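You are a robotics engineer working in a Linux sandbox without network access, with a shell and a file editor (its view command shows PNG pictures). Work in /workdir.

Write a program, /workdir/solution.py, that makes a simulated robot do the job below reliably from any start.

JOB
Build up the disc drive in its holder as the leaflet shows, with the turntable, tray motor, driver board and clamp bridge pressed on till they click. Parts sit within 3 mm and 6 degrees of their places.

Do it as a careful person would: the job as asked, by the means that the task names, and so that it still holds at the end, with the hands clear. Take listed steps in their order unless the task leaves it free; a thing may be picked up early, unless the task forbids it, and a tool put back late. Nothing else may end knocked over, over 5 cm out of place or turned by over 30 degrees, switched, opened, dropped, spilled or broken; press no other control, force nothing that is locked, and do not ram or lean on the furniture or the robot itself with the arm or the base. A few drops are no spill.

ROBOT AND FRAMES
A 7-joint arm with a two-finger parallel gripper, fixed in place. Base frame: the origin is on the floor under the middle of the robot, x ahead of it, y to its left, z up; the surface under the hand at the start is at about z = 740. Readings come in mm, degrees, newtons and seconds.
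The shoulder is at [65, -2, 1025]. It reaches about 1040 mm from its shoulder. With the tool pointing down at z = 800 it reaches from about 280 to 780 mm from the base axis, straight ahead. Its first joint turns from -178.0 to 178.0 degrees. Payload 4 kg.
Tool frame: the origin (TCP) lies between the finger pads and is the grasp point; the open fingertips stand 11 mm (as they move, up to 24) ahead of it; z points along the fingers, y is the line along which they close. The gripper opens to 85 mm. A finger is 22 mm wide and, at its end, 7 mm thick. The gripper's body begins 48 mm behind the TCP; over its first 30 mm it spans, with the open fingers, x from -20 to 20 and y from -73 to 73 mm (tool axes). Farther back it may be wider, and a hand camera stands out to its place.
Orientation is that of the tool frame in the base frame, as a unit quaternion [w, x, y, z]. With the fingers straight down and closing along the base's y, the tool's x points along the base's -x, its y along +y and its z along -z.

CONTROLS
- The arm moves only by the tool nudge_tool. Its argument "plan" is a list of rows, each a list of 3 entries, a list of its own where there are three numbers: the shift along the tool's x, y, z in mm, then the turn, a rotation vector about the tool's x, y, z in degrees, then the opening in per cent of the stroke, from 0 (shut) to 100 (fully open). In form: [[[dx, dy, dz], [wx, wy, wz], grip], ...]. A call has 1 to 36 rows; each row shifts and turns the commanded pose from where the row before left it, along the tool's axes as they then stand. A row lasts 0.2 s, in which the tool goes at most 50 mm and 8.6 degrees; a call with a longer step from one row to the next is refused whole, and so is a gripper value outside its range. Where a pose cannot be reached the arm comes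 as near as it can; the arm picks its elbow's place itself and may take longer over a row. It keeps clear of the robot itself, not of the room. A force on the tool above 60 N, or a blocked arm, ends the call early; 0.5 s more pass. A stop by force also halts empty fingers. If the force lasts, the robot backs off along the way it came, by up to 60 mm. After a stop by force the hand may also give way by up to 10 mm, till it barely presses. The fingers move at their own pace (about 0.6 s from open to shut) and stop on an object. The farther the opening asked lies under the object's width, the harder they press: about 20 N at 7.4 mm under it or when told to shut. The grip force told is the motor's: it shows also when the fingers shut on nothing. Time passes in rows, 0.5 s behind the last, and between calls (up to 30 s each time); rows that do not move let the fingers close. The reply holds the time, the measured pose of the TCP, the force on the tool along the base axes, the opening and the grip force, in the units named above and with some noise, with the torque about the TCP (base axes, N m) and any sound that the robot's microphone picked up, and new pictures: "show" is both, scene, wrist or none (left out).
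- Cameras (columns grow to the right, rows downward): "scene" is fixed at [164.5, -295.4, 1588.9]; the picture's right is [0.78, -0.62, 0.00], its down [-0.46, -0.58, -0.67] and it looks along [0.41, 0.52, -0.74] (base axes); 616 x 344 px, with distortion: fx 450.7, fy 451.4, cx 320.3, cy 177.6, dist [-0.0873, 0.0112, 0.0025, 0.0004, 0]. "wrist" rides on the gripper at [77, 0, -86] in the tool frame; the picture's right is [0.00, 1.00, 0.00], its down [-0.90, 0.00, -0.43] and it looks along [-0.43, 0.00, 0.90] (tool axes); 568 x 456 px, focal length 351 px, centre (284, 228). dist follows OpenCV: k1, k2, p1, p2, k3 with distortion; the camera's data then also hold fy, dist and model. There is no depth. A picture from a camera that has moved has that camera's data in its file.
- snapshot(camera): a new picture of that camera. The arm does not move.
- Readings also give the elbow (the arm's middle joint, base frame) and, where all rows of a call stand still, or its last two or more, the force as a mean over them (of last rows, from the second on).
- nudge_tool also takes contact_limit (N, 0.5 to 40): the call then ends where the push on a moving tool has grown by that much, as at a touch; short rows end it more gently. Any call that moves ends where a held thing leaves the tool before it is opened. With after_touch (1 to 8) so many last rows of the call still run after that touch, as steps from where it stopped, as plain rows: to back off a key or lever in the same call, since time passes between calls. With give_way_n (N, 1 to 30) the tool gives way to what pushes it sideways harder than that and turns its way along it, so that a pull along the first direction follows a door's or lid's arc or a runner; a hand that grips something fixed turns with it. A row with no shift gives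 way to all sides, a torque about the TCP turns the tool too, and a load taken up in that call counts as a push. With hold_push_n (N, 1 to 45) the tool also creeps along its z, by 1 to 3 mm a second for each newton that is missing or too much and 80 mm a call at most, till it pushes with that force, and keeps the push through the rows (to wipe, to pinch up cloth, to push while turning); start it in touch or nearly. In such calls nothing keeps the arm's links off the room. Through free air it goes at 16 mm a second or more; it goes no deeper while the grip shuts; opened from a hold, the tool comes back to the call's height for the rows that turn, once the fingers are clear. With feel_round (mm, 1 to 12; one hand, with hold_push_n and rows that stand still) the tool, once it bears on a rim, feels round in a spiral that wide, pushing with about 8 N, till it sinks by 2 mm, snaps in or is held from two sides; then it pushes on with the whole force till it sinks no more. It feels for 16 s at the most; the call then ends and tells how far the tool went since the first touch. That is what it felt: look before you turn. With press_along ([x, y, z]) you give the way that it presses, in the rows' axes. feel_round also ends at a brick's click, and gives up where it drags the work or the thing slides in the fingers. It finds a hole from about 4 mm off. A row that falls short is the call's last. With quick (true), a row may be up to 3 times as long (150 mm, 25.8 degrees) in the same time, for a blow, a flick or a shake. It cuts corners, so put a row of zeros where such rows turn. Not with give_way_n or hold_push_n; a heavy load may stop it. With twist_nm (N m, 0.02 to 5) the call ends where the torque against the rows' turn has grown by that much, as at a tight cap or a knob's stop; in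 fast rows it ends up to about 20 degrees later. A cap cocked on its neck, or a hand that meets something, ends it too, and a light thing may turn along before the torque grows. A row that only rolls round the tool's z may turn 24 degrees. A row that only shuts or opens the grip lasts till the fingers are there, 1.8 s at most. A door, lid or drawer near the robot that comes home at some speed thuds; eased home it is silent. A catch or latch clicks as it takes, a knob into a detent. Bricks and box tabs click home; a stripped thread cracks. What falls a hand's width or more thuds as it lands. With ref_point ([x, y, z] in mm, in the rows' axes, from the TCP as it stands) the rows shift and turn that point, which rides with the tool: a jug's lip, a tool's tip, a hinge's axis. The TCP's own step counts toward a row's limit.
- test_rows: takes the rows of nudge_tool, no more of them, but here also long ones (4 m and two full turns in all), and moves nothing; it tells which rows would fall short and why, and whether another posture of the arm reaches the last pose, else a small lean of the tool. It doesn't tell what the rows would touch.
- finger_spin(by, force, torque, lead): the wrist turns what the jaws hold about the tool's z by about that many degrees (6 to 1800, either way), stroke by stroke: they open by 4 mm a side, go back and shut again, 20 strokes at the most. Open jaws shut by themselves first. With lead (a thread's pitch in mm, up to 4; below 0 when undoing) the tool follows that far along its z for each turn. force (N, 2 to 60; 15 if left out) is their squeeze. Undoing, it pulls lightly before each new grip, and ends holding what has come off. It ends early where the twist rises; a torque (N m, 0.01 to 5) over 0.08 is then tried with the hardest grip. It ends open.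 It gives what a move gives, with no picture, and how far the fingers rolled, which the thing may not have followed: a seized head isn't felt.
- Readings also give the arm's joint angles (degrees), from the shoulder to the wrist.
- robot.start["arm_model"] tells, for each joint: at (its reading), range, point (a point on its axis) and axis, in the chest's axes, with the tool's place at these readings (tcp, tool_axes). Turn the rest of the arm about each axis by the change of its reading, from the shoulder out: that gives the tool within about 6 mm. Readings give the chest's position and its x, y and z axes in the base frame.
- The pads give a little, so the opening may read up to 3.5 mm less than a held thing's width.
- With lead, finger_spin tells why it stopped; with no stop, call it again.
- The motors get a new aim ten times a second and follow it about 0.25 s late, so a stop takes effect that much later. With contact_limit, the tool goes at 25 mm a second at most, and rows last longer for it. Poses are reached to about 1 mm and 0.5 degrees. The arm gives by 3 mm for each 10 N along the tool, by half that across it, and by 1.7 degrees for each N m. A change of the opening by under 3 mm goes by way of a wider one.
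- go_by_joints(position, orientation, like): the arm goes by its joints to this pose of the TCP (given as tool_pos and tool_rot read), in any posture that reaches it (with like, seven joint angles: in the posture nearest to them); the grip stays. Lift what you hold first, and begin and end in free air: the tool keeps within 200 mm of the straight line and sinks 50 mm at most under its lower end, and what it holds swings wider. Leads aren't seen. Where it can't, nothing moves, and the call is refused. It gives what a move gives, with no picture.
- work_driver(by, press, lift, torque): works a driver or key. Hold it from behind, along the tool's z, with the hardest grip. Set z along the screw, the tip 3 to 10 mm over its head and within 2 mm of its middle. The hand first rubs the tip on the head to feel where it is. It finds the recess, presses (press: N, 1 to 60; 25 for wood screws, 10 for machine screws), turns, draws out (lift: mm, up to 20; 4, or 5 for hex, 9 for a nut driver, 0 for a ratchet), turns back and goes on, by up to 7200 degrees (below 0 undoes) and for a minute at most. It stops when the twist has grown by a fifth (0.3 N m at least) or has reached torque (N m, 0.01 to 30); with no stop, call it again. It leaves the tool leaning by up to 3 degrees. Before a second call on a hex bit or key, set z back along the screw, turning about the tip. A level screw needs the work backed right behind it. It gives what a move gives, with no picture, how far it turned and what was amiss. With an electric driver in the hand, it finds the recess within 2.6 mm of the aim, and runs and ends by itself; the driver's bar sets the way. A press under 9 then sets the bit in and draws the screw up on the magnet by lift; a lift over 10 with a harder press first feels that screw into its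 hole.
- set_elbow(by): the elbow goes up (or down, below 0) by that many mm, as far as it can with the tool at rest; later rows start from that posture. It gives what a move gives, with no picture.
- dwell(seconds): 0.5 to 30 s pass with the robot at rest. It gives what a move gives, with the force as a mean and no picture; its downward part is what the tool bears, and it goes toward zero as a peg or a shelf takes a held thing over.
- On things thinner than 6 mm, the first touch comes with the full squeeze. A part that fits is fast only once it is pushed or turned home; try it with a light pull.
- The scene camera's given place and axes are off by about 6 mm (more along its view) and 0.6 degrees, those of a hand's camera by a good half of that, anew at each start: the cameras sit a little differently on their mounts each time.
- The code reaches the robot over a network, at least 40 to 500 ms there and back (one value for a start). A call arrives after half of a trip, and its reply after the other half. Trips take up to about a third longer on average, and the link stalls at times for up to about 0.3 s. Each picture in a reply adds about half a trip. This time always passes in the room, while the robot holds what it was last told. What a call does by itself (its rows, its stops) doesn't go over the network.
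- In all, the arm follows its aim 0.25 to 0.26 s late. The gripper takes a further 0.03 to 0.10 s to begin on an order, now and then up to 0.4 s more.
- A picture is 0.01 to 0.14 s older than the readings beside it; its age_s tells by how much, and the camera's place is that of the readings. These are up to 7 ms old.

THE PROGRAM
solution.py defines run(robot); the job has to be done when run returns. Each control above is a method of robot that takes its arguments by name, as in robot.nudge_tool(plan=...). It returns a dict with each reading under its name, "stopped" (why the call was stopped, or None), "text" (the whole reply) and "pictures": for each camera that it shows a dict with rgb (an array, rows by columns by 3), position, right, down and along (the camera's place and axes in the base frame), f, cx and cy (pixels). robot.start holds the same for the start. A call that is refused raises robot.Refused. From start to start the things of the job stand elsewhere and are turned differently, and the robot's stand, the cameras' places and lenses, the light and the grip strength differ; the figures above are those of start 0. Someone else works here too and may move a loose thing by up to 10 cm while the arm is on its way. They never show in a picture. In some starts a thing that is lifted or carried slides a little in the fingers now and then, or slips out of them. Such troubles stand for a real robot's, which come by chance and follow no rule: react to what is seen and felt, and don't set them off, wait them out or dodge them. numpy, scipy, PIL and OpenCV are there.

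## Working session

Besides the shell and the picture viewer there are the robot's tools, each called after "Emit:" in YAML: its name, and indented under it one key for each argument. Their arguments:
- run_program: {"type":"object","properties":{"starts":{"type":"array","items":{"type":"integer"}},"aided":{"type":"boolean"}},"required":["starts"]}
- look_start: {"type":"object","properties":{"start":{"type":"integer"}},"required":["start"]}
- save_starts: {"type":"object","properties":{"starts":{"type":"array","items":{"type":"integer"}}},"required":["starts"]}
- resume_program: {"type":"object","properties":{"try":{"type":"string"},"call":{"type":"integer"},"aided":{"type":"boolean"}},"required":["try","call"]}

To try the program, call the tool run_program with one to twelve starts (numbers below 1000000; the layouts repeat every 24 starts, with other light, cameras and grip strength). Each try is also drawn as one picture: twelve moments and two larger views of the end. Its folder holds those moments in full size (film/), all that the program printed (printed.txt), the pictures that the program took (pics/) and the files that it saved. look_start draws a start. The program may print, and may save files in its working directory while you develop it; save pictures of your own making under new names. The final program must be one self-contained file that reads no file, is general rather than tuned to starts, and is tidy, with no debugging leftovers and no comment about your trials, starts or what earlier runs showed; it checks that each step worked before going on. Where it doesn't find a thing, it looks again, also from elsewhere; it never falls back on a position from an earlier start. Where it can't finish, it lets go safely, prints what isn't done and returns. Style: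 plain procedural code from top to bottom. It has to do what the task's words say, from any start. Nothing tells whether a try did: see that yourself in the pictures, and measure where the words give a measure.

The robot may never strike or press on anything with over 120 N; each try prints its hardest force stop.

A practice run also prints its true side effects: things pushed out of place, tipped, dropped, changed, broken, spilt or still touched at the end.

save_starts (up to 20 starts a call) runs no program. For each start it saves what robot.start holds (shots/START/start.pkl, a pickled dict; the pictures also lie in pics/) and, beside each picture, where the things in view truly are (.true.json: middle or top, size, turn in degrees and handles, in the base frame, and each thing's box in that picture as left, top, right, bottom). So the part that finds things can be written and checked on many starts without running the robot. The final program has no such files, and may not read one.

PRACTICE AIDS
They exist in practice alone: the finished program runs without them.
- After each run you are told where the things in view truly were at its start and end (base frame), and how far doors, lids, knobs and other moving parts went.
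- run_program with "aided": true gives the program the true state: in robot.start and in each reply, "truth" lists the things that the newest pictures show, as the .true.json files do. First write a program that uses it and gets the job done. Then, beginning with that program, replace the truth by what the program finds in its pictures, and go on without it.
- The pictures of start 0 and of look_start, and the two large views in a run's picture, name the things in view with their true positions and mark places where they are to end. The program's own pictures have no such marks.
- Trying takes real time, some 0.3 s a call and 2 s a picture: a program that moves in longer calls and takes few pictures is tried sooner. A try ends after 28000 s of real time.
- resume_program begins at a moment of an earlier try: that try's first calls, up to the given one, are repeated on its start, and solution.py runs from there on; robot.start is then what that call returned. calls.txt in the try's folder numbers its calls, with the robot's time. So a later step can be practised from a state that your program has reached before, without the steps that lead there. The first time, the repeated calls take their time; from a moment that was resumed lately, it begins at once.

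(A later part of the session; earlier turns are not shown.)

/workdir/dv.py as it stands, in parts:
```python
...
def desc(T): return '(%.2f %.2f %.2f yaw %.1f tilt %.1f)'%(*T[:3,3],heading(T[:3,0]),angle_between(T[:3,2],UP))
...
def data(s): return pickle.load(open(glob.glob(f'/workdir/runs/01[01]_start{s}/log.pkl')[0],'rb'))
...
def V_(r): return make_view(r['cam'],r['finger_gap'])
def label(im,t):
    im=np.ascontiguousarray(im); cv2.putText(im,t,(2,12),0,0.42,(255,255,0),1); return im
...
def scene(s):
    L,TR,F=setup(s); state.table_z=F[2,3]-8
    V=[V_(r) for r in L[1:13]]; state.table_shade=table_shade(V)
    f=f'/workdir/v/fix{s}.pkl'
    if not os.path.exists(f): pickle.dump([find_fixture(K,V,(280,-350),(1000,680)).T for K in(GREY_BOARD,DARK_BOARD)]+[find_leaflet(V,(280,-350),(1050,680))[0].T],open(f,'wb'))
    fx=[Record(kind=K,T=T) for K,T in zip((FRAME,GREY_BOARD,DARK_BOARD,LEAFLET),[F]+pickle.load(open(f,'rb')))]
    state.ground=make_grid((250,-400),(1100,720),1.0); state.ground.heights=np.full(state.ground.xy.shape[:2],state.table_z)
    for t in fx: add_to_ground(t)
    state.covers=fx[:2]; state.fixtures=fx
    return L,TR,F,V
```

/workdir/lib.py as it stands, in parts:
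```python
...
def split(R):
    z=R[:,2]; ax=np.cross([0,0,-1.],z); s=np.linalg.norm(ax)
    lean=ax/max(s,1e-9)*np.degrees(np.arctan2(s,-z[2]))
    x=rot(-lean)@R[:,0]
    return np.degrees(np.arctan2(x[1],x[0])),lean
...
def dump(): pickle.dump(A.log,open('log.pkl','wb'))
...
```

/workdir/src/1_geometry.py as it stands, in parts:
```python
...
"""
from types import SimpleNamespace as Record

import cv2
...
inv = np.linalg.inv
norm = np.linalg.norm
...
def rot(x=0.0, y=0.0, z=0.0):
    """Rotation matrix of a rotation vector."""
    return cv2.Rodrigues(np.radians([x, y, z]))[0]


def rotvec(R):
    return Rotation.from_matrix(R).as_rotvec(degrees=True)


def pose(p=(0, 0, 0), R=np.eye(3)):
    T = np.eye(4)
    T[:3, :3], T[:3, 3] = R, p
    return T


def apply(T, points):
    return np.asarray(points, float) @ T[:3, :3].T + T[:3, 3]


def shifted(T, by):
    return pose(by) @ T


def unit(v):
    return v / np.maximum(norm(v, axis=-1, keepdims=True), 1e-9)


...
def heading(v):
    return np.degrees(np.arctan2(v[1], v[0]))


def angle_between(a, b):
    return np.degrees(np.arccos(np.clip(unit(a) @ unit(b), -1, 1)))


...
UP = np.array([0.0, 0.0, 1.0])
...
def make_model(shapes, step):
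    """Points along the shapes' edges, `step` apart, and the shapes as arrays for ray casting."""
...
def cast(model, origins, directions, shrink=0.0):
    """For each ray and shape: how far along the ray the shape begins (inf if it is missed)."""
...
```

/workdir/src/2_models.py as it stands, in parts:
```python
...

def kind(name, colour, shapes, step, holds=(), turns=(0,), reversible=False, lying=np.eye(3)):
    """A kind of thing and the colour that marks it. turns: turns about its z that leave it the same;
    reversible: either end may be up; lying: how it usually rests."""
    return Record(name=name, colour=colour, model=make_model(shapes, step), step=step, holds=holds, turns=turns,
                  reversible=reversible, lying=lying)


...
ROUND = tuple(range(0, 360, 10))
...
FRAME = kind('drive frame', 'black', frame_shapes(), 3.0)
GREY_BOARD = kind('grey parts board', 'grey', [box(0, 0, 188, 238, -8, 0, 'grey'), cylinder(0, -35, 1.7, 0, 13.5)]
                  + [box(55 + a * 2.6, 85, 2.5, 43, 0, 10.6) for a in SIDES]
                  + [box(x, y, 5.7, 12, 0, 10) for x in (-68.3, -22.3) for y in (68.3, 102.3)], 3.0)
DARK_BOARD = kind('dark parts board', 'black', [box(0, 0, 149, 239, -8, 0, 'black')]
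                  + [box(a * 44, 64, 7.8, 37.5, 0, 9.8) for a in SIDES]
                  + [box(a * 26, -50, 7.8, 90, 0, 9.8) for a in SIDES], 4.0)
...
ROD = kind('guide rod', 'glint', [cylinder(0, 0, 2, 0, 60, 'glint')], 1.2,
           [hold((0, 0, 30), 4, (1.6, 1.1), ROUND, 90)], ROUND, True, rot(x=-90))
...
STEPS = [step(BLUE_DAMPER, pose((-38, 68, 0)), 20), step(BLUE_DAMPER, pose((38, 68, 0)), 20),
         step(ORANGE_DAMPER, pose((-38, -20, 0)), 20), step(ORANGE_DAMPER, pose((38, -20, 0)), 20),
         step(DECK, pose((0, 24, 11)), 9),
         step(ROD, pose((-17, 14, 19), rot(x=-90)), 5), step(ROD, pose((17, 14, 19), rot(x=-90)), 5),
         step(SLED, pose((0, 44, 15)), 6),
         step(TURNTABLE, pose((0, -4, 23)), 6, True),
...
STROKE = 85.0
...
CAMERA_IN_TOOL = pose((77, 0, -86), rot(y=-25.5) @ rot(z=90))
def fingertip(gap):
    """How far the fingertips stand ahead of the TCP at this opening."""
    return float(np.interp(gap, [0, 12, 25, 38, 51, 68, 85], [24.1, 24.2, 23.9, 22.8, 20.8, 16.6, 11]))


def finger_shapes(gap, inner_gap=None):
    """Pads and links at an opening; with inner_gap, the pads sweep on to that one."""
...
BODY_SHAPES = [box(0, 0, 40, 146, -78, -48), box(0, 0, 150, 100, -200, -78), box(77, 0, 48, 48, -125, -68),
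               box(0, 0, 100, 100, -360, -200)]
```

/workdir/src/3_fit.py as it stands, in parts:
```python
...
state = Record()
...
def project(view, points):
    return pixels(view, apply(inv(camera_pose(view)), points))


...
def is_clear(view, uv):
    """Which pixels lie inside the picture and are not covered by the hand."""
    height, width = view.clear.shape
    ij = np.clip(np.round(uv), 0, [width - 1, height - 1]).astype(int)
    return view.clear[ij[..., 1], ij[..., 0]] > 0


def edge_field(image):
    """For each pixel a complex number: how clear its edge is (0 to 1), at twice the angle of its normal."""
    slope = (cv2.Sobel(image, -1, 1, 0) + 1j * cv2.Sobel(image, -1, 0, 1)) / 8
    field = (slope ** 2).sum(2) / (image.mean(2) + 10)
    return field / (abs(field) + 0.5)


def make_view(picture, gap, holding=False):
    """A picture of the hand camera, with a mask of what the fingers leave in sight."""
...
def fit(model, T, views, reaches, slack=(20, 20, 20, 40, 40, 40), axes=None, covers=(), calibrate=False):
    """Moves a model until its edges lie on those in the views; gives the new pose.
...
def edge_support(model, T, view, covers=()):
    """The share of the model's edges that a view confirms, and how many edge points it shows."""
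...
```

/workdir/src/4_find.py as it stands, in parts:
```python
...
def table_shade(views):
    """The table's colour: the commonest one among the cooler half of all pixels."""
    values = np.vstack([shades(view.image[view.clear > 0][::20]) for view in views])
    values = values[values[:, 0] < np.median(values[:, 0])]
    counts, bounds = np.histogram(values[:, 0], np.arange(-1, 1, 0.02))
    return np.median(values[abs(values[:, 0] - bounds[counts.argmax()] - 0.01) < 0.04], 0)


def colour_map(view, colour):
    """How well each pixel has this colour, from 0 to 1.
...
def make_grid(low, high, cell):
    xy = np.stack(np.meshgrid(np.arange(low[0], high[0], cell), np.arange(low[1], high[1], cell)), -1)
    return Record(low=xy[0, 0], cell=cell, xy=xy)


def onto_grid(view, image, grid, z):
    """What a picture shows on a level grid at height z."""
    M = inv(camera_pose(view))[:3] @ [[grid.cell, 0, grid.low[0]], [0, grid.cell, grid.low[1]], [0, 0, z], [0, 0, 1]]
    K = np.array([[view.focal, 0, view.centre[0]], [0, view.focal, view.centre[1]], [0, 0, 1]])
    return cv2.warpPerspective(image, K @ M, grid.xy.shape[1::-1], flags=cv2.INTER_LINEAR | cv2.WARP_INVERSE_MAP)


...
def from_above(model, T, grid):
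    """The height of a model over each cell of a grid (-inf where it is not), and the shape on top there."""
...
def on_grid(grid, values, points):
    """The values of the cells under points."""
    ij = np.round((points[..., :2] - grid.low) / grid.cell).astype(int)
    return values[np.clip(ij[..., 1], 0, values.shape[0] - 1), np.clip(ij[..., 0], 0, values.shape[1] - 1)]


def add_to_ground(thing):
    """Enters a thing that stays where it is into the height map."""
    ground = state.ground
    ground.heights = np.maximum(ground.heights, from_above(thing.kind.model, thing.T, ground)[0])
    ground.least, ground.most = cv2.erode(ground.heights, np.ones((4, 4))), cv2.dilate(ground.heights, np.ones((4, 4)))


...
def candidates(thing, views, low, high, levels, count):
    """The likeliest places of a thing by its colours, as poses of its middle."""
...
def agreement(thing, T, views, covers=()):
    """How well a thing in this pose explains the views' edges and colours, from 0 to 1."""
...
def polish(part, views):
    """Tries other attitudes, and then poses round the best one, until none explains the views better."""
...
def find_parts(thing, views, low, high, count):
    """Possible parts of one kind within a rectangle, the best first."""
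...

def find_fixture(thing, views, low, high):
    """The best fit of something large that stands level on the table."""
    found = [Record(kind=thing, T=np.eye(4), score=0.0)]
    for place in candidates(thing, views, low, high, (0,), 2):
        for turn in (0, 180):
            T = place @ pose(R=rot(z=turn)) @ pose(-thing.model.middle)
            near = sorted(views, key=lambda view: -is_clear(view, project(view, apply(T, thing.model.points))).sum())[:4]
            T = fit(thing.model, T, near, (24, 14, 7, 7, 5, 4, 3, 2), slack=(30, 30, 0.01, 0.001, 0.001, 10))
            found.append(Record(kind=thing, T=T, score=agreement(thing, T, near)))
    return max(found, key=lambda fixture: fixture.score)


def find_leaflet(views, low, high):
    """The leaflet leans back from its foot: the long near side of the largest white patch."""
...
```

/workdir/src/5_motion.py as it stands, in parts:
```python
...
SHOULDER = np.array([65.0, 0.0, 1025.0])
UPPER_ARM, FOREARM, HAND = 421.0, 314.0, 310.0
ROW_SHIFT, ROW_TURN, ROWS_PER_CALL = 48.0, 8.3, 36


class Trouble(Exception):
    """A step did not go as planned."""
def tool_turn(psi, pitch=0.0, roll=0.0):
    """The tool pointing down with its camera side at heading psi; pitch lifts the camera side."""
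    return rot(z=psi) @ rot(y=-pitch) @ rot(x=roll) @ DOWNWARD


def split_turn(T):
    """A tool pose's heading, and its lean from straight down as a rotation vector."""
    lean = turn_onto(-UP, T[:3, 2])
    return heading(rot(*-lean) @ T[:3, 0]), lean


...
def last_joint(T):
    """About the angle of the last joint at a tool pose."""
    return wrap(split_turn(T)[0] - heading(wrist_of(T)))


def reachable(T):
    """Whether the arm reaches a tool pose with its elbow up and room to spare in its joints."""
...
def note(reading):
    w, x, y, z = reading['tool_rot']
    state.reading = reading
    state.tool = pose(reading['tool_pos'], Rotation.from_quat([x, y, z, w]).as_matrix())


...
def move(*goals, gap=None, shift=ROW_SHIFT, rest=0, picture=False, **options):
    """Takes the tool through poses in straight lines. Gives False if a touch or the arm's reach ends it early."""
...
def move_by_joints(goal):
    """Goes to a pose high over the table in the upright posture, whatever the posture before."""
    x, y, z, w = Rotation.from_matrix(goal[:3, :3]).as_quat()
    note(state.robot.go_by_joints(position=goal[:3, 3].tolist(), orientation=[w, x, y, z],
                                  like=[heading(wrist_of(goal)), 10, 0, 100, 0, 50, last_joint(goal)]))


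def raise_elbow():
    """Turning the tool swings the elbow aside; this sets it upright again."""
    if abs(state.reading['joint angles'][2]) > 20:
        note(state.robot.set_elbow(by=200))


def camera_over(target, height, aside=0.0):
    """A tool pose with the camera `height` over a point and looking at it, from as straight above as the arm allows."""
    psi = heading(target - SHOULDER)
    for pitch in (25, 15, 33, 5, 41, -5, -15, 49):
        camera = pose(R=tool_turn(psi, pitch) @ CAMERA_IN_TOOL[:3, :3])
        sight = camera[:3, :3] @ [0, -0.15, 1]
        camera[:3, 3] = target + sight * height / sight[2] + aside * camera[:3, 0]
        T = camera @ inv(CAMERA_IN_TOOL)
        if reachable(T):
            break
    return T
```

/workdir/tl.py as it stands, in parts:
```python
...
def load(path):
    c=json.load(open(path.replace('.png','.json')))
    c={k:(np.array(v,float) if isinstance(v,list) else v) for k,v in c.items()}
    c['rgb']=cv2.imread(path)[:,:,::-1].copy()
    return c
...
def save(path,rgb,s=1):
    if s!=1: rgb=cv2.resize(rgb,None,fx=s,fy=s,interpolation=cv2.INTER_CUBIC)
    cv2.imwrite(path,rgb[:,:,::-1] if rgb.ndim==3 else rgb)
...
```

```bash
cd /workdir; kill 2622 2623 2>/dev/null; cat v/o2.txt | cut -c1-600; python - <<'E'
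from dv import *
L,TR=data(12)
for t in TR: print({k:v for k,v in t.items() if k not in('box',)})
print(L[5]['text'][:900])
E
ls runs/010_start12 runs/010_start12/film | head -40; tail -30 runs/010_start12/printed.txt | cut -c1-300
```

```text
9 guide rod[27] 0.24 ([ 0.8  0.  -0.9] tilt 0/0) false 0.21 | laser sled[31] 0.45 ([ 0.8  0.1 -1.4] tilt 0/0) false 0.10 148s
11 blue damper[43] 0.41 ([-0.5  0.   7.7] tilt 0/0) false 0.00 | clamp bridge[47] 0.26 ([  2.5   7.1 -10.6] tilt 14/0) false 0.25 | motor deck[45] 0.44 ([ 0.3  0.4 -8.5] tilt 9/0) false 0.16 126s
12 double gear[37] 0.60 ([-0.1  0.9  2.1] tilt 1/0) false 0.00 160s
13 blue damper[27] 0.60 ([ 0.2 -0.8  2.2] tilt 1/0) false 0.08 | blue damper[35] 0.41 ([ 1.2 -0.2  0.6] tilt 25/90) false 0.00 | clamp bridge[39] 0.56 ([ 0.6 -0.2  0.7] tilt 6/0) false 0.28 | guide rod[29] 0.38 ([ 0.4  0.  -0.2] tilt 0/0) false 0.49 158s
15  160s
16 guide rod[19] 0.28 ([-1.5  1.7 -0.8] tilt 0/0) false 0.39 | orange damper[37] MISSED 138s
{'name': 'orange damper', 'centre': [403.0, 167.0, 745.0], 'size': [15.0, 14.0, 11.0], 'yaw': 129.0, 'tilt': 0, 'foot_top_z': [740.0, 751.0]}
{'name': 'orange damper', 'centre': [431.0, -136.0, 745.0], 'size': [15.0, 14.0, 11.0], 'yaw': 29.0, 'tilt': 0, 'foot_top_z': [740.0, 751.0]}
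{'name': 'blue damper', 'centre': [437.0, 322.0, 745.0], 'size': [15.0, 14.0, 11.0], 'yaw': 115.0, 'tilt': 0, 'foot_top_z': [740.0, 751.0]}
{'name': 'blue damper', 'centre': [768.0, -84.0, 745.0], 'size': [15.0, 14.0, 11.0], 'yaw': -175.0, 'tilt': 0, 'foot_top_z': [740.0, 751.0]}
{'name': 'motor deck', 'centre': [574.0, 417.0, 759.0], 'size': [92.0, 104.0, 19.0], 'yaw': -127.0, 'tilt': 8, 'foot_top_z': [740.0, 778.0]}
{'name': 'guide rod', 'centre': [744.0, -50.0, 742.0], 'size': [4.0, 60.0, 4.0], 'yaw': -157.0, 'tilt': 0, 'foot_top_z': [740.0, 744.0]}
{'name': 'guide rod', 'centre': [733.0, -187.0, 742.0], 'size': [4.0, 60.0, 4.0], 'yaw': 102.0, 'tilt': 0, 'foot_top_z': [740.0, 744.0]}
{'name': 'laser sled', 'centre': [422.0, 39.0, 748.0], 'size': [46.0, 22.0, 15.0], 'yaw': 139.0, 'tilt': 0, 'foot_top_z': [740.0, 755.0]}
{'name': 'large gear', 'centre': [728.0, 92.0, 746.0], 'size': [39.0, 37.0, 12.0], 'yaw': 71.0, 'tilt': 0, 'foot_top_z': [740.0, 752.0]}
{'name': 'double gear', 'centre': [638.0, -18.0, 757.0], 'size': [35.0, 33.0, 19.0], 'yaw': 57.0, 'tilt': 0, 'foot_top_z': [748.0, 767.0]}
{'name': 'disc clamper', 'centre': [655.0, -198.0, 749.0], 'size': [26.0, 26.0, 19.0], 'yaw': 50.0, 'tilt': 0, 'foot_top_z': [740.0, 759.0]}
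{'name': 'turntable', 'centre': [398.0, -222.0, 746.0], 'size': [30.0, 29.0, 12.0], 'yaw': -77.0, 'tilt': 0, 'foot_top_z': [740.0, 751.0]}
{'name': 'tray motor', 'centre': [497.0, 21.0, 757.0], 'size': [24.0, 24.0, 19.0], 'yaw': -75.0, 'tilt': 0, 'foot_top_z': [748.0, 767.0]}
{'name': 'driver board', 'centre': [680.0, -112.0, 762.0], 'size': [6.0, 36.0, 28.0], 'yaw': -90.0, 'tilt': 1, 'foot_top_z': [748.0, 776.0]}
{'name': 'clamp bridge', 'centre': [683.0, 332.0, 762.0], 'size': [122.0, 34.0, 9.0], 'yaw': -85.0, 'tilt': 0, 'foot_top_z': [758.0, 767.0]}
{'name': 'parts board', 'centre': [595.0, -55.0, 751.0], 'size': [190.0, 240.0, 22.0], 'yaw': -90.0, 'tilt': 0, 'foot_top_z': [740.0, 762.0]}
{'name': 'red plug', 'centre': [475.0, -256.0, 746.0], 'size': [13.0, 13.0, 55.0], 'yaw': 90.0, 'tilt': 90, 'foot_top_z': [740.0, 753.0]}
{'name': 'drive frame', 'centre': [570.0, 150.0, 770.0], 'size': [124.0, 168.0, 50.0], 'yaw': -90.0, 'tilt': 0, 'foot_top_z': [745.0, 795.0]}
{'name': 'parts board', 'centre': [618.0, 327.0, 749.0], 'size': [150.0, 240.0, 18.0], 'yaw': -85.0, 'tilt': 0, 'foot_top_z': [740.0, 758.0]}
{'name': 'white plug', 'centre': [516.0, -242.0, 746.0], 'size': [13.0, 13.0, 55.0], 'yaw': 90.0, 'tilt': 90, 'foot_top_z': [740.0, 753.0]}
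{'name': 'blue plug', 'centre': [639.0, -248.0, 746.0], 'size': [13.0, 13.0, 55.0], 'yaw': 90.0, 'tilt': 90, 'foot_top_z': [740.0, 753.0]}
{'name': 'disc drive leaflet', 'centre': [879.0, 167.0, 873.0], 'size': [420.0, 193.0, 265.0], 'yaw': -91.0, 'tilt': 0, 'foot_top_z': [740.0, 1005.0]}
{'name': 'orange plug', 'centre': [598.0, -240.0, 746.0], 'size': [13.0, 13.0, 55.0], 'yaw': 90.0, 'tilt': 90, 'foot_top_z': [740.0, 753.0]}
time: 18.8
tool_pos: [548.5, 409.9, 948.2]
tool_rot: [-0.075, 0.917, 0.335, 0.205]
force: [-0.5, -0.7, 0.8]
moment: [0.01, 0.01, 0.01]
finger_gap: 85.1
finger_force: 0.1
joint angles: [24.3, 35.8, -25.8, 84.6, 25.4, 39.1, -18.8]
elbow: [286.0, 93.0, 1368.7]
joints allow a turn about the tool's z of: [220.0, -220.0]
chest position: [-0.1, -0.1, 1024.9]
chest axes: [[1.0, 0.0, 0.0], [0.0, 1.0, 0.0], [0.0, 0.0, 1.0]]
runs/010_start12:
calls.txt
film
film.png
log.pkl
pics
printed.txt
solution.py

runs/010_start12/film:
00_0s.png
01_14s.png
02_19s.png
03_30s.png
04_43s.png
05_49s.png
06_63s.png
07_70s.png
08_82s.png
09_95s.png
10_101s.png
11_108s.png
[-46.4, -5.5, -19.2, 138.1, -5.9, 22.1, 6.0] 8.3
{'drive frame', 'red plug', 'white plug', 'parts board', 'blue plug', 'disc drive leaflet'}
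[-8.6, 46.1, -38.1, 82.7, 30.1, 61.6, 70.9] 50.5
[4.7, 40.8, -12.9, 83.4, 9.7, 56.8, 86.4] 52.4
107.7 49
```

Emit:
look_start:
  start: 12

```text
time: 0.0
tool_pos: [443.1, -34.8, 1068.4]
tool_rot: [0.001, 0.0, 1.0, 0.0]
force: [0.4, 0.5, -0.4]
moment: [-0.02, 0.0, -0.01]
finger_gap: 85.1
finger_force: 0.0
joint angles: [118.6, -40.3, 80.5, 92.3, 39.8, 94.3, 142.6]
elbow: [198.1, -229.2, 1350.7]
chest position: [-0.1, -0.1, 1024.9]
chest axes: [[1.0, 0.0004, 0.0], [-0.0004, 1.0, 0.0], [0.0, 0.0, 1.0]]
pictures: runs/012_start12/pics/000_scene.png, runs/012_start12/pics/000_wrist.png
```

View /workdir/runs/012_start12/pics/000_scene.png

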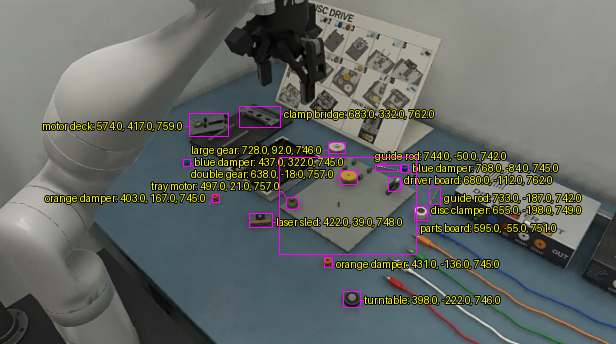

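```bash
cd /workdir; export OMP_NUM_THREADS=1 OPENBLAS_NUM_THREADS=1; cat tl.py; python - <<'E'
from dv import *
from PIL import Image
ims=[np.array(Image.open(f'runs/010_start12/film/{n}').convert('RGB')) for n in ('03_30s.png','04_43s.png','06_63s.png','08_82s.png')]
print(ims[0].shape)
Image.fromarray(np.vstack([np.hstack(ims[:2]),np.hstack(ims[2:])])).save('v/a.png')
for s in (11,12,2):
    L,TR,F,V=scene(s)
    print(s,[desc(f.T) for f in state.fixtures],[(t['centre'],t['yaw']) for t in TR if t['name']=='parts board'])
E
```

```text
import numpy as np, json, cv2, pickle
def load(path):
    c=json.load(open(path.replace('.png','.json')))
    c={k:(np.array(v,float) if isinstance(v,list) else v) for k,v in c.items()}
    c['rgb']=cv2.imread(path)[:,:,::-1].copy()
    return c
def ray(c,u,v):
    d=c['right']*(u-c['cx'])/c['f']+c['down']*(v-c['cy'])/c['f']+c['along']
    return d/np.linalg.norm(d)
def tri(obs):
    A=np.zeros((3,3));b=np.zeros(3)
    for c,u,v in obs:
        d=ray(c,u,v);M=np.eye(3)-np.outer(d,d);A+=M;b+=M@c['position']
    return np.linalg.solve(A,b)
def onz(c,u,v,z):
    d=ray(c,u,v);return c['position']+d*(z-c['position'][2])/d[2]
def proj(c,P):
    Q=np.asarray(P,float)-c['position']
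    z=Q@c['along']
    return np.stack([c['cx']+c['f']*(Q@c['right'])/z,c['cy']+c['f']*(Q@c['down'])/z],-1)
def save(path,rgb,s=1):
    if s!=1: rgb=cv2.resize(rgb,None,fx=s,fy=s,interpolation=cv2.INTER_CUBIC)
    cv2.imwrite(path,rgb[:,:,::-1] if rgb.ndim==3 else rgb)
def grid(ims,n):
    h=max(i.shape[0] for i in ims);w=max(i.shape[1] for i in ims)
    out=np.zeros((h*((len(ims)+n-1)//n),w*n,3),np.uint8)
    for k,i in enumerate(ims):
        if i.ndim==2: i=np.dstack([i]*3)
        out[(k//n)*h:(k//n)*h+i.shape[0],(k%n)*w:(k%n)*w+i.shape[1]]=i
    return out
def ortho(c,T,x0,x1,y0,y1,s=5,tick=10,gam=0.6):
    """picture of the plane z=0 of pose T (4x4); x right, y up; with ticks"""
    xs=np.arange(x0,x1,1/s);ys=np.arange(y1,y0,-1/s)
    X,Y=np.meshgrid(xs,ys);P=np.stack([X,Y,0*X],-1)@T[:3,:3].T+T[:3,3]
    uv=(proj(c,P)-0.5).astype(np.float32)
    im=cv2.remap(c['rgb'],uv[...,0],uv[...,1],cv2.INTER_CUBIC)
    im=(255*(im/255.)**gam).astype(np.uint8)
    for x in range(int(np.ceil(x0/tick)*tick),int(x1),tick):
        u=int(round((x-x0)*s));cv2.putText(im,str(x),(u-8,12),0,0.4,(255,0,255),1)
        for y in range(int(np.ceil(y0/tick)*tick),int(y1),tick):
            v=int(round((y1-y)*s));cv2.drawMarker(im,(u,v),(255,0,255),0,5,1)
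    for y in range(int(np.ceil(y0/tick)*tick),int(y1),tick): cv2.putText(im,str(y),(0,int((y1-y)*s)+4),0,0.4,(255,0,255),1)
    return im
def pose(p,yaw=0,R=None):
    T=np.eye(4);a=np.radians(yaw);T[:2,:2]=[[np.cos(a),-np.sin(a)],[np.sin(a),np.cos(a)]];T[:3,3]=p
    if R is not None: T[:3,:3]=R
    return T
(400, 640, 3)
11 ['(620.04 200.18 747.28 yaw -90.0 tilt 0.0)', '(644.96 -5.01 747.28 yaw -90.0 tilt 0.0)', '(592.61 193.39 747.28 yaw 90.7 tilt 0.0)', '(840.00 298.00 739.28 yaw -92.2 tilt 59.0)'] [([645.0, -5.0, 751.0], -90.0), ([585.0, 414.0, 749.0], -123.0)]
12 ['(569.92 150.54 747.98 yaw -89.9 tilt 0.0)', '(595.27 -54.21 747.98 yaw -89.8 tilt 0.0)', '(619.08 328.25 747.98 yaw -83.7 tilt 0.0)', '(786.00 170.00 739.98 yaw -91.1 tilt 59.0)'] [([595.0, -55.0, 751.0], -90.0), ([618.0, 327.0, 749.0], -85.0)]
2 ['(569.72 150.62 747.50 yaw -89.9 tilt 0.0)', '(621.10 -61.94 747.50 yaw -88.1 tilt 0.0)', '(550.64 368.67 747.50 yaw -63.1 tilt 0.0)', '(794.00 166.00 739.50 yaw -91.1 tilt 59.0)'] [([550.0, 369.0, 749.0], -64.0), ([621.0, -62.0, 751.0], -88.0)]
```

View /workdir/v/a.png

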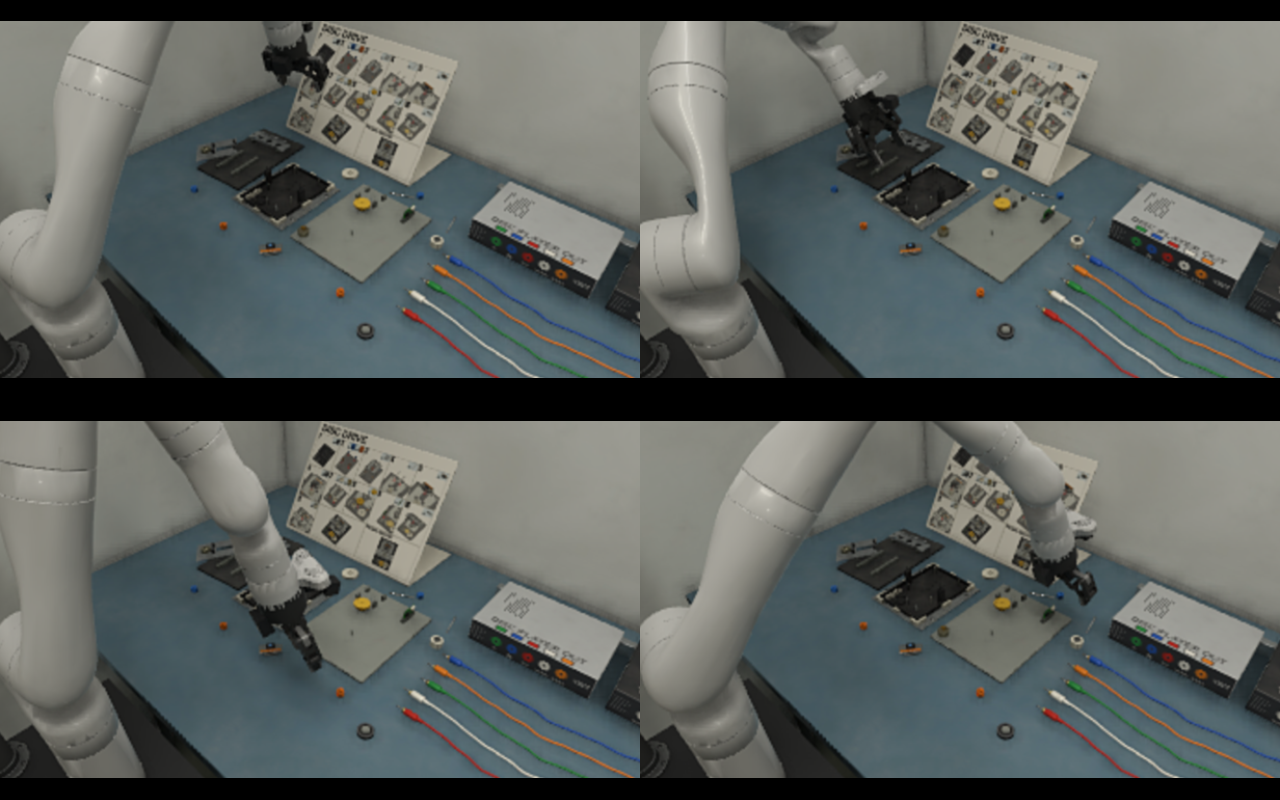

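```bash
cd /workdir; python - <<'E'
import re
p='src/1_geometry.py'; s=open(p).read()
s=s.replace("from types import SimpleNamespace as Record\n","from functools import lru_cache\nfrom types import SimpleNamespace as Record\n")
open(p,'w').write(s)

p='src/4_find.py'; s=open(p).read()
s=s.replace('''def find_fixture(thing, views, low, high):
    """The best fit of something large that stands level on the table."""
    found = [Record(kind=thing, T=np.eye(4), score=0.0)]
    for place in candidates(thing, views, low, high, (0,), 2):
        for turn in (0, 180):''','''def find_fixture(thing, views, low, high, others=()):
    """The best fit of something large that stands level on the table, apart from the others."""
    found = [Record(kind=thing, T=np.eye(4), score=0.0)]
    places = candidates(thing, views, low, high, (0,), 8)
    for place in [T for T in places if all(norm(T[:2, 3] - other.T[:2, 3]) > 120 for other in others)][:2]:
        for turn in (0, 180):''')
open(p,'w').write(s)

p='src/5_motion.py'; s=open(p).read()
i=s.index('def camera_over')
s=s[:i]+'''def travel(goal, **options):
    """Up to the travelling height, across, and down to a pose."""
    height = state.table_z + TRAVEL_HEIGHT
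    corners = [shifted(T, UP * (height - T[2, 3])) for T in (state.tool, goal) if T[2, 3] < height]
    if not move(*corners, goal, **options):
        raise Trouble('the arm did not get to ' + str(goal[:3, 3].round()))


def settle(goal):
    """Corrects the pose until the reading is close to it."""
    for _ in range(5):
        if norm(state.tool[:3, 3] - goal[:3, 3]) < 0.3 and norm(rotvec(state.tool[:3, :3].T @ goal[:3, :3])) < 0.3:
            break
        move(goal, rest=1)


def take_view(holding=False):
    """The hand camera's picture from the last move, or else a new one."""
    pictures = state.reading['pictures'] or state.robot.snapshot(camera='wrist')['pictures']
    return make_view(pictures['wrist'], state.reading['finger_gap'], holding)


def view_from(T):
    travel(T, gap=STROKE, rest=1, picture=True)
    return take_view()


def camera_at(target, height, psi, pitch, aside=(0, 0)):
    """The tool pose that has the camera `height` over a point and looking at it, but moved aside."""
    camera = pose(R=tool_turn(psi, pitch) @ CAMERA_IN_TOOL[:3, :3])
    sight = camera[:3, :3] @ [0, -0.2, 1]
    camera[:3, 3] = target + sight * height / sight[2] + rot(z=psi)[:, :2] @ aside
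    return camera @ inv(CAMERA_IN_TOOL)


def camera_over(target, height, aside=(0, 0)):
    """Likewise, from as straight above as the arm allows."""
    poses = [camera_at(target, height, heading(target - SHOULDER), pitch, aside)
             for pitch in (25, 15, 33, 5, 41, -5, -15, 49)]
    return next(filter(reachable, poses), None)


'''
s=s.replace("ROW_SHIFT, ROW_TURN, ROWS_PER_CALL = 48.0, 8.3, 36\n","ROW_SHIFT, ROW_TURN, ROWS_PER_CALL = 48.0, 8.3, 36\nTRAVEL_HEIGHT = 115.0\n")
open(p,'w').write(s)
E
cat > src/6_grip.py <<'E'
# ---------------------------------------------------------------- choosing a grip

MARGIN_COSTS = {0: 12.0, 1: 2.0, 2: 0.6, 3: 0.25, 6: 0.1}
PITCHES = (0, 8, -8, 16, -16, 25, -25, 35, 45, 55)
RELEASE_SPARE = 2.5


def surface_points(shapes, step):
    points = []
    for s in shapes:
        last = np.ceil((s.high - s.low) / step).astype(int)
        index = np.array(list(np.ndindex(*last + 1)))
        points.append(s.low + index[((index == 0) | (index == last)).any(1)] / last * (s.high - s.low))
    return np.vstack(points)


@lru_cache(None)
def pad_points(gap, inner_gap):
    return surface_points(finger_shapes(gap, inner_gap)[::4], 2.8)


@lru_cache(None)
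def hand_points(gap, inner_gap):
    """Points all over the hand, while the fingers move between two openings."""
    return np.vstack([pad_points(gap, inner_gap), surface_points(finger_shapes(gap), 8), surface_points(BODY_SHAPES, 20)])


def widened(heights):
    """A height map with everything on it grown sideways by each of the margins."""
    return np.stack([cv2.dilate(np.float32(heights), cv2.getStructuringElement(cv2.MORPH_ELLIPSE, (2 * m + 1,) * 2))
                     for m in MARGIN_COSTS], -1)


def crowding(obstacles, points):
    """The cost of having points near or inside the obstacles."""
    inside = np.clip((on_grid(state.ground, obstacles, points) - points[:, 2:]) / 2, 0, 1)
    return np.sqrt(inside.sum(0)) @ list(MARGIN_COSTS.values())


def unknown_heights(part, views):
    """The height map, with all that the views show round a part and that is neither table nor board."""
    ground, middle = state.ground, apply(part.T, part.kind.model.middle)
    first = np.maximum(np.round(middle[:2] - 140 - ground.low).astype(int), 0)
    window = np.s_[first[1]:first[1] + 280, first[0]:first[0] + 280]
    grid = Record(low=ground.xy[window][0, 0], cell=ground.cell, xy=ground.xy[window])
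    floors = np.full(grid.xy.shape[:2], 'table')
    for fixture in state.fixtures:
        floors[from_above(fixture.kind.model, fixture.T, grid)[0] > 0] = fixture.kind.floor
    taken = np.zeros(floors.shape, bool)
    for floor, z in (('table', 3), ('grey', 11), ('black', 11)):
        strange, seen = np.ones(floors.shape), np.zeros(floors.shape)
        for view in views:
            clear = onto_grid(view, np.float32(without(view.clear, view, part, 3)), grid, state.table_z + z) > 0.99
            match = onto_grid(view, colour_map(view, floor), grid, state.table_z + z)
            strange, seen = np.where(clear, np.minimum(strange, 1 - match), strange), seen + clear
        level = ground.most[window] < state.table_z + z - 1
        taken |= (floors == floor) & level & (strange > 0.7) & (seen > 0)
    taken = cv2.morphologyEx(np.uint8(taken), cv2.MORPH_OPEN, np.ones((2, 2)))
    wide = cv2.morphologyEx(cv2.morphologyEx(taken, cv2.MORPH_CLOSE, np.ones((3, 3))), cv2.MORPH_OPEN, np.ones((45, 45)))
    heights = ground.heights.copy()
    heights[window] = np.maximum(heights[window] + 20.0 * taken, (state.table_z + 60.0) * wide)
    return heights


def both_ways(thing, T):
    """Poses that look the same as T, but for a turn about the thing's z."""
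    if thing.turns is ROUND:
        level = unit(np.cross(UP, T[:3, 2])) if angle_between(T[:3, 2], UP) > 1 else T[:3, 1]
        T = T @ pose(R=rot(z=heading(level @ T[:3, :3]) - 90))
    return [T, T @ pose(2 * thing.model.middle, rot(y=180))][:2 if thing.reversible else 1]


def tool_on(hold, depth, pitch, angle):
    """The tool's pose in the frame of the thing that it grips."""
    R = tool_turn(angle, hold.pitch + pitch)
    return pose(hold.at - R[:, 2] * (fingertip(hold.width) - depth), R)


@lru_cache(None)
def meets_own_part(name, number, depth, pitch, angle):
    """Whether the pads would strike other places of the thing that they are to grip."""
    thing = next(s.kind for s in STEPS if s.kind.name == name)
    hold = thing.holds[number]
    G = tool_on(hold, depth, pitch, angle)
    points = apply(G, pad_points(hold.width + 12, hold.width + 5) + [0, 0, 0.3])
    points = np.vstack([points, apply(G, [(x, y, fingertip(hold.width)) for x in (-11, 0, 11)
                                          for y in (-hold.width / 2 - 3, hold.width / 2 + 3)])])
    return (cast(thing.model, points, -G[:3, 2]) < np.inf).any()


def stance_cost(T, obstacles, hold, spare):
    """The cost of having the tool here, with `spare` between each pad and the thing."""
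    lean = angle_between(T[:3, 2], -UP)
    if lean > 66 or not (reachable(T) and reachable(shifted(T, UP * (state.table_z + TRAVEL_HEIGHT - T[2, 3])))):
        return np.inf
    points = apply(T, hand_points(hold.width + 2 * spare, hold.width))
    return crowding(obstacles, points) + 0.01 * lean + 0.1 * abs(T[2, 1]) * 57 + 0.002 * abs(last_joint(T))


def plan_grip(part, obstacles, goals):
    """The cheapest way to grip a part and set it down at one of the goals: records of a pose and its cost."""
    thing, best = part.kind, Record(cost=np.inf)
    at_goal = widened(state.ground.heights)
    for number, hold in enumerate(thing.holds):
        for rank, depth in enumerate(hold.depths):
            for pitch in PITCHES:
                own = 1.5 * number + 0.5 * rank + 0.03 * abs(pitch)
                if own >= best.cost:
                    continue
                tools = {a: tool_on(hold, depth, pitch, a) for a in hold.angles
                         if not meets_own_part(thing.name, number, depth, pitch, a * (thing.turns is not ROUND))}
                ends = sorted(((goal.cost + stance_cost(goal.T @ G, at_goal, hold, RELEASE_SPARE), a, goal.T @ G)
                               for goal in goals for a, G in tools.items()), key=lambda end: end[0])
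                for a, G in tools.items():
                    end_cost, _, end = next(end for end in ends if (end[1] - a) % 360 in thing.turns)
                    for T in both_ways(thing, part.T):
                        for spare, extra in ((6, 0), (3, 0.8)):
                            cost = own + end_cost + extra
                            if cost < best.cost:
                                cost += stance_cost(T @ G, obstacles, hold, spare)
                            if cost < best.cost:
                                best = Record(cost=cost, kind=thing, width=hold.width, spare=spare, start=T @ G,
                                              in_hand=inv(G), end=end @ inv(G))
    return best


E
python - <<'E'
p='/workdir/src/2_models.py'; s=open(p).read()
s=s.replace('''def kind(name, colour, shapes, step, holds=(), turns=(0,), reversible=False, lying=np.eye(3)):
    """A kind of thing and the colour that marks it. turns: turns about its z that leave it the same;
    reversible: either end may be up; lying: how it usually rests."""
    return Record(name=name, colour=colour, model=make_model(shapes, step), step=step, holds=holds, turns=turns,
                  reversible=reversible, lying=lying)''','''def kind(name, colour, shapes, step, holds=(), turns=(0,), reversible=False, lying=np.eye(3)):
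    """A kind of thing and the colour that marks it. turns: turns about its z that leave it the same;
    reversible: either end may be up; lying: how it usually rests."""
    return Record(name=name, colour=colour, model=make_model(shapes, step), step=step, holds=holds, turns=turns,
                  reversible=reversible, lying=lying)''')
open(p,'w').write(s)
p='/workdir/src/6_grip.py'; s=open(p).read()
s=s.replace("= fixture.kind.floor","= fixture.kind.colour").replace("for fixture in state.fixtures:","for fixture in state.boards:")
s=s.replace("level = ground.most[window] < state.table_z + z - 1","level = ground.most[window] < state.table_z + z")
open(p,'w').write(s)
p='/workdir/src/3_fit.py'; s=open(p).read()
s=s.replace('''def edge_field(image):''','''def without(mask, view, part, margin):
    """A copy of a mask with a part's outline, and `margin` pixels round it, taken out."""
    hull = cv2.convexHull(np.round(project(view, apply(part.T, part.kind.model.points)).clip(-999, 999)).astype(np.int32))
    return cv2.polylines(cv2.fillConvexPoly(mask.copy(), hull, 0), [hull], True, 0, 2 * margin)


def edge_field(image):''')
open(p,'w').write(s)
E
cat > src/7_look.py <<'E'
# ---------------------------------------------------------------- looking round

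TABLE_LOW, TABLE_HIGH = np.array([270.0, -360.0]), np.array([980.0, 660.0])
FRAME_VIEWS = ((0, 25, 230), (0, 0, 200), (-90, 0, 200), (-90, 30, 200), (90, 30, 200), (90, 0, 200))
CLOSE_VIEWS = ((-25, -55), (45, 0), (-25, 55))


def survey(shift=0.0):
    """Pictures of the whole table, row by row."""
    views = []
    for row, x in enumerate((400, 530, 660, 780)):
        for y in (-200, -30, 140, 310, 480)[::(-1) ** row]:
            T = camera_over(np.array([x - shift, y + shift, state.table_z]), 320)
            if T is not None:
                if not views:
                    move_by_joints(T)
                views.append(view_from(T))
        raise_elbow()
    return views


def measure_frame(views):
    """Finds the frame, looks at it from all sides, and fits both it and the camera's mount."""
    frame = find_fixture(FRAME, views, TABLE_LOW, TABLE_HIGH)
    if frame.score < 0.05:
        return None
    middle = frame.T[:3, 3]
    poses = [camera_at(middle, height, heading(middle - SHOULDER) + psi, pitch) for psi, pitch, height in FRAME_VIEWS]
    close = [view_from(T) for T in poses if reachable(T)]
    raise_elbow()
    views = close + [view for view in views if is_clear(view, project(view, apply(frame.T, FRAME.model.points))).mean() > 0.5]
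    slack = (20, 20, 20, 0.02, 0.02, 20)
    T = fit(FRAME.model, frame.T, views, (24, 16, 10, 4, 3), slack, calibrate=True)
    T = max((T, T @ pose(R=rot(z=180))), key=lambda T: agreement(FRAME, T, close))
    frame.T = fit(FRAME.model, T, views, (10, 4, 3, 3, 2, 2, 1.5, 1.5), slack, calibrate=True)
    support = np.mean([edge_support(FRAME.model, frame.T, view)[0] for view in close])
    return frame if support > 0.55 else None


def map_table():
    """Finds what stays where it is: the frame, the two boards and the leaflet."""
    for shift in (0, 40):
        state.mount, state.hand_margin = np.eye(4), 12
        state.survey = survey(shift)
        state.table_shade = table_shade(state.survey)
        state.frame = measure_frame(state.survey)
        if state.frame:
            break
    else:
        raise Trouble('the drive frame was not found')
    state.table_z, state.hand_margin = state.frame.T[2, 3] - 8, 4
    state.boards = []
    for thing in (GREY_BOARD, DARK_BOARD):
        board = find_fixture(thing, state.survey, TABLE_LOW, TABLE_HIGH, [state.frame] + state.boards)
        if board.score > 0.15:
            state.boards.append(board)
    state.ground = make_grid(TABLE_LOW - 100, TABLE_HIGH + 150, 1.0)
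    state.ground.heights = np.full(state.ground.xy.shape[:2], state.table_z)
    for thing in [state.frame] + state.boards + find_leaflet(state.survey, TABLE_LOW, TABLE_HIGH + 70):
        add_to_ground(thing)
    state.covers = [state.frame] + [board for board in state.boards if board.kind is GREY_BOARD]


def forget(part):
    """Blanks a part out of the survey."""
    for view in state.survey:
        view.clear = without(view.clear, view, part, 4)
        view.edges, view.maps = view.edges * view.clear, {}


def middle_of(part):
    return apply(part.T, part.kind.model.middle)


def loose_parts(thing, views, low, high, count):
    """Possible parts of one kind that are not built in, the best first."""
    return [part for part in find_parts(thing, views, low, high, count * 2 if thing is ROD else count)
            if all(norm(middle_of(part) - middle_of(other)) > 8 for other in state.placed)]


def look_closely(thing, point):
    """Looks for a part at and round a point from close by; gives it with the views, or None."""
    for _ in range(3):
        poses = [camera_over(point, 190 + 40 * (thing.step >= 2), aside) for aside in CLOSE_VIEWS]
        views = [view_from(T) for T in poses if T is not None]
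        found = loose_parts(thing, views, point[:2] - 130, point[:2] + 130, 3) if views else []
        if not found:
            return None
        part = max(found, key=lambda part: part.score * (1 + 0.5 * (norm(middle_of(part) - point) < 20)))
        if norm((middle_of(part) - point)[:2]) < 40:
            part = polish(part, views)
            part.views = views
            return part if part.score > least_score(thing) else None
        if part.score < least_score(thing) / 2:
            return None
        point = middle_of(part)
    return None


def least_score(thing):
    return 0.13 if thing is ROD else 0.25


def locate(thing):
    """Finds a loose part by the survey and a close look; surveys anew if it is not where that showed it."""
    for shift in (None, 40, -20):
        if shift is not None:
            state.survey = survey(shift)
        for guess in loose_parts(thing, state.survey, TABLE_LOW, TABLE_HIGH, 4)[:3]:
            if guess.score > least_score(thing) / 3:
                part = look_closely(thing, middle_of(guess))
                if part:
                    forget(guess)
                    return part
    raise Trouble('no %s was found' % thing.name)


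E
cat > src/8_job.py <<'E'
# ---------------------------------------------------------------- handling the parts

def pick(part, grip):
    """Grips a part and lifts it."""
    T = grip.start
    back = unit(UP - T[:3, 1] * T[2, 1])
    travel(shifted(T, back * 30), gap=grip.width + 2 * grip.spare, rest=2, picture=True)
    view = take_view()
    seen = agreement(part.kind, part.T, [view], state.covers)
    say('before grip', seen)
    move(shifted(T, back * 18), shift=10)
    settle(shifted(T, back * 18))
    free = move(T, shift=4, contact_limit=4)
    settle(T) if free else None
    say('down', free, T[:3, 3] - state.tool[:3, 3])
    move(gap=0, rest=4)
    say('shut', state.reading['finger_gap'], state.reading['finger_force'], state.reading['force'])
    grip.in_hand[:3, 3] += [1, 0, 1] * apply(inv(state.tool), T[:3, 3])
    move(shifted(state.tool, UP * 30), shift=10)
    move(shifted(state.tool, UP * 40), rest=1, picture=True)
    look_in_hand(grip)


def look_in_hand(grip):
    view = take_view(True)
    T = state.tool @ grip.in_hand
    axes = pose(apply(T, grip.kind.model.middle), state.tool[:3, :3])
    fitted = fit(grip.kind.model, T, [view], (5, 4, 3, 2, 1.5), (0.7, 0.3, 0.3, 0.5, 1, 0.5), axes)
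    change = inv(axes) @ fitted @ inv(T) @ axes
    say('in hand', state.reading['finger_gap'], agreement(grip.kind, T, [view]), agreement(grip.kind, fitted, [view]), change[:3, 3], rotvec(change[:3, :3]))
    keep('hand', grip=grip.in_hand, kind=grip.kind.name)


def place(step, grip):
    T = grip.end @ inv(grip.in_hand)
    travel(shifted(T, UP * (step.entry + 12)), rest=1, picture=True)
    look_in_hand(grip)
    move(shifted(T, UP * (step.entry + 2)), shift=5)
    settle(shifted(T, UP * (step.entry + 2)))
    zero = np.array(state.reading['force'])
    free = move(shifted(T, -UP * 4), shift=3, contact_limit=5, picture=True)
    say('lowered', free, state.tool[:3, 3] - T[:3, 3], state.reading['force'] - zero, state.reading['stopped'])
    keep('lowered')
    for push in (10, 18, 28) if step.clicks else (6,):
        move(rest=8, hold_push_n=push)
        say('pushed', push, state.tool[:3, 3] - T[:3, 3], state.reading['force'] - zero, [l for l in state.reading['text'].split('\n') if 'sound' in l or 'click' in l])
        if 'click' in state.reading['text']:
            break
    move(gap=grip.width + 2 * RELEASE_SPARE, rest=4)
    move(shifted(state.tool, UP * 30), shift=8, rest=1, picture=True)
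    keep('released')


def install(step):
    part = locate(step.kind)
    seat = state.frame.T @ step.seat
    goals = [Record(T=T, cost=0) for T in both_ways(step.kind, seat)]
    grip = plan_grip(part, widened(unknown_heights(part, part.views)), goals)
    say(step.kind.name, part.score, middle_of(part), 'cost', grip.cost, grip.width, grip.spare, split_turn(grip.start), split_turn(grip.end @ inv(grip.in_hand)))
    pick(part, grip)
    place(step, grip)
    placed = Record(kind=step.kind, T=seat)
    state.placed.append(placed)
    state.covers.append(placed)
    add_to_ground(placed)
    raise_elbow()


def run(robot):
    state.robot, state.gap, state.sounds, state.placed = robot, STROKE, '', []
    state.table_z = 740.0
    note(robot.start)
    state.offset = np.subtract(robot.start['pictures']['wrist']['position'], apply(state.tool, CAMERA_IN_TOOL[:3, 3]))
    map_table()
    say('frame', state.frame.T[:3, 3], heading(state.frame.T[:3, 0]), len(state.boards))
    for step in STEPS:
        install(step)
    view_from(camera_over(state.frame.T[:3, 3], 230))
E
cat > dbg.py <<'E'


import pickle, time, os, traceback
np.set_printoptions(precision=2, suppress=True, linewidth=200)
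LOG = []
OUT = open('say.txt', 'w')
def _f(v):
    if isinstance(v, (float, np.floating)): return '%.2f' % v
    if isinstance(v, tuple): return '(' + ' '.join(map(_f, v)) + ')'
    return str(v)
def say(*a):
    print('%.0f/%.0f' % (state.reading['time'], time.process_time()), *map(_f, a), file=OUT, flush=True)
def keep(tag, **more):
    r = state.reading
    d = {k: v for k, v in r.items() if k != 'pictures'}
    if 'wrist' in (r.get('pictures') or {}):
        d['cam'] = dict(r['pictures']['wrist']); d['cam']['rgb'] = np.asarray(d['cam']['rgb'], np.uint8)
    d.update(tag=tag, tool=state.tool, **pickle.loads(pickle.dumps(more))); LOG.append(d)
_view_from = view_from
def view_from(T):
    v = _view_from(T); keep('view'); return v
_run = run
def run(robot):
    try:
        _run(robot)
    except Exception:
        traceback.print_exc(file=OUT); print(traceback.format_exc()[-300:])
    OUT.flush()
    pickle.dump((LOG, dict(mount=state.mount, offset=state.offset, table_z=state.table_z, shade=state.table_shade, frame=state.frame.T,
                           boards=[(b.kind.name, b.T) for b in state.boards])), open('log.pkl', 'wb'))
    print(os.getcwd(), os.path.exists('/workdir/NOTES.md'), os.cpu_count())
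E
cat mk.sh; sh mk.sh dbg.py; export OMP_NUM_THREADS=1 OPENBLAS_NUM_THREADS=1
cat > t6.py <<'E'
from dv import *
RES=pickle.load(open('v/seed.pkl','rb'))
for s in map(int,sys.argv[1:]):
    L,TR,F,V=scene(s); state.boards=state.fixtures[1:3]; ims=[]; used=set()
    for st in STEPS:
        K=st.kind
        c=[r for r in RES[s] if r[1]==K.name and r[0] not in used]
        if c:
            i,n,T,*_=c[0]; used.add(i); t=time.time()
            part=Record(kind=K,T=T); W=[V_(L[i]),V_(L[i+1])]
            H=unknown_heights(part,W)
            g=plan_grip(part,widened(H),[Record(T=T,cost=0) for T in both_ways(K,F@st.seat)])
            m=np.round(middle_of(part)[:2]-state.ground.low).astype(int)
            im=np.uint8(np.clip((H-735)*4,0,255)); im=np.dstack([im]*3)
            if g.cost<np.inf:
                print(s,K.name,'cost %.1f w %.0f spare %d'%(g.cost,g.width,g.spare),'%.0f %s'%split_turn(g.start),'%.0f %s'%split_turn(g.end@inv(g.in_hand)),'tip %.1f'%(apply(inv(g.in_hand),[0,0,fingertip(g.width)])[2]),'%.1fs'%(time.time()-t))
                for p in np.round(apply(g.start,pad_points(g.width+2*g.spare,g.width))[:,:2]-state.ground.low).astype(int): im[p[1],p[0]]=(255,0,0)
            else: print(s,K.name,'none')
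            ims.append(label(cv2.resize(im[max(m[1]-120,0):m[1]+120,m[0]-120:m[0]+120][::-1],None,fx=1.3,fy=1.3),K.name))
        add_to_ground(Record(kind=K,T=F@st.seat))
    save('v/a.png',grid(ims,5))
E
sed -i 's/make_grid((250,-400),(1100,720),1.0)/make_grid((170,-460),(1130,810),1.0)/' dv.py; python t6.py 12
```

```text
#!/bin/bash
cat src/[0-9]*.py "$@" > solution.py
12 blue damper cost 2.9 w 15 spare 6 -30 [-0.63 -0.52  0.  ] 0 [ 0.02  0.   -0.  ] tip 1.4 3.1s
12 blue damper cost 2.5 w 15 spare 6 38 [ 0.71 -0.92  0.  ] 0 [ 0.02  0.   -0.  ] tip 1.4 3.1s
12 orange damper cost 3.4 w 15 spare 6 -20 [ 0.87 -0.    0.  ] 60 [ 0.02  0.   -0.  ] tip 4.4 3.6s
12 orange damper cost 1.7 w 15 spare 6 20 [ 2.6  -7.05  0.  ] -60 [-6.9  -4.01  0.  ] tip 3.0 2.3s
12 motor deck cost 0.8 w 26 spare 6 53 [-8.1  -0.72  0.  ] 90 [ 0.02  0.   -0.  ] tip 3.2 1.6s
12 guide rod cost 14.7 w 4 spare 3 12 [-9.69 -2.53  0.  ] 0 [-0.  0.  0.] tip 30.0 2.4s
12 guide rod cost 62.4 w 4 spare 3 -66 [ 2.46  1.07 -0.  ] 0 [-0.  0.  0.] tip 30.0 2.8s
12 laser sled cost 1.1 w 22 spare 6 -41 [ 2.5  -2.13  0.  ] 90 [ 0.02  0.   -0.  ] tip 3.7 0.8s
12 turntable cost 0.1 w 29 spare 6 9 [-0.22  1.4   0.  ] 20 [ 0.02  0.   -0.  ] tip 1.2 0.8s
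12 large gear cost 0.5 w 14 spare 6 10 [ 0.43  0.2  -0.  ] 40 [ 0.02  0.   -0.  ] tip 7.8 0.8s
12 tray motor cost 2.2 w 24 spare 6 -7 [ 2.71  0.65 -0.  ] 90 [ 0.02  0.   -0.  ] tip 3.5 2.2s
12 double gear cost 0.7 w 34 spare 6 80 [ 0.33  0.62 -0.  ] 90 [ 0.02  0.   -0.  ] tip 12.0 1.4s
12 driver board cost 0.8 w 36 spare 6 90 [ 1.2   1.17 -0.  ] 90 [ 0.02  0.   -0.  ] tip 15.0 0.8s
12 clamp bridge cost 0.4 w 34 spare 6 95 [-0.04 -0.87  0.  ] 90 [ 0.02  0.   -0.  ] tip -1.2 0.6s
12 disc clamper cost 0.8 w 26 spare 6 10 [-0.49  0.1   0.  ] 0 [ 0.02  0.   -0.  ] tip 7.0 1.6s
```

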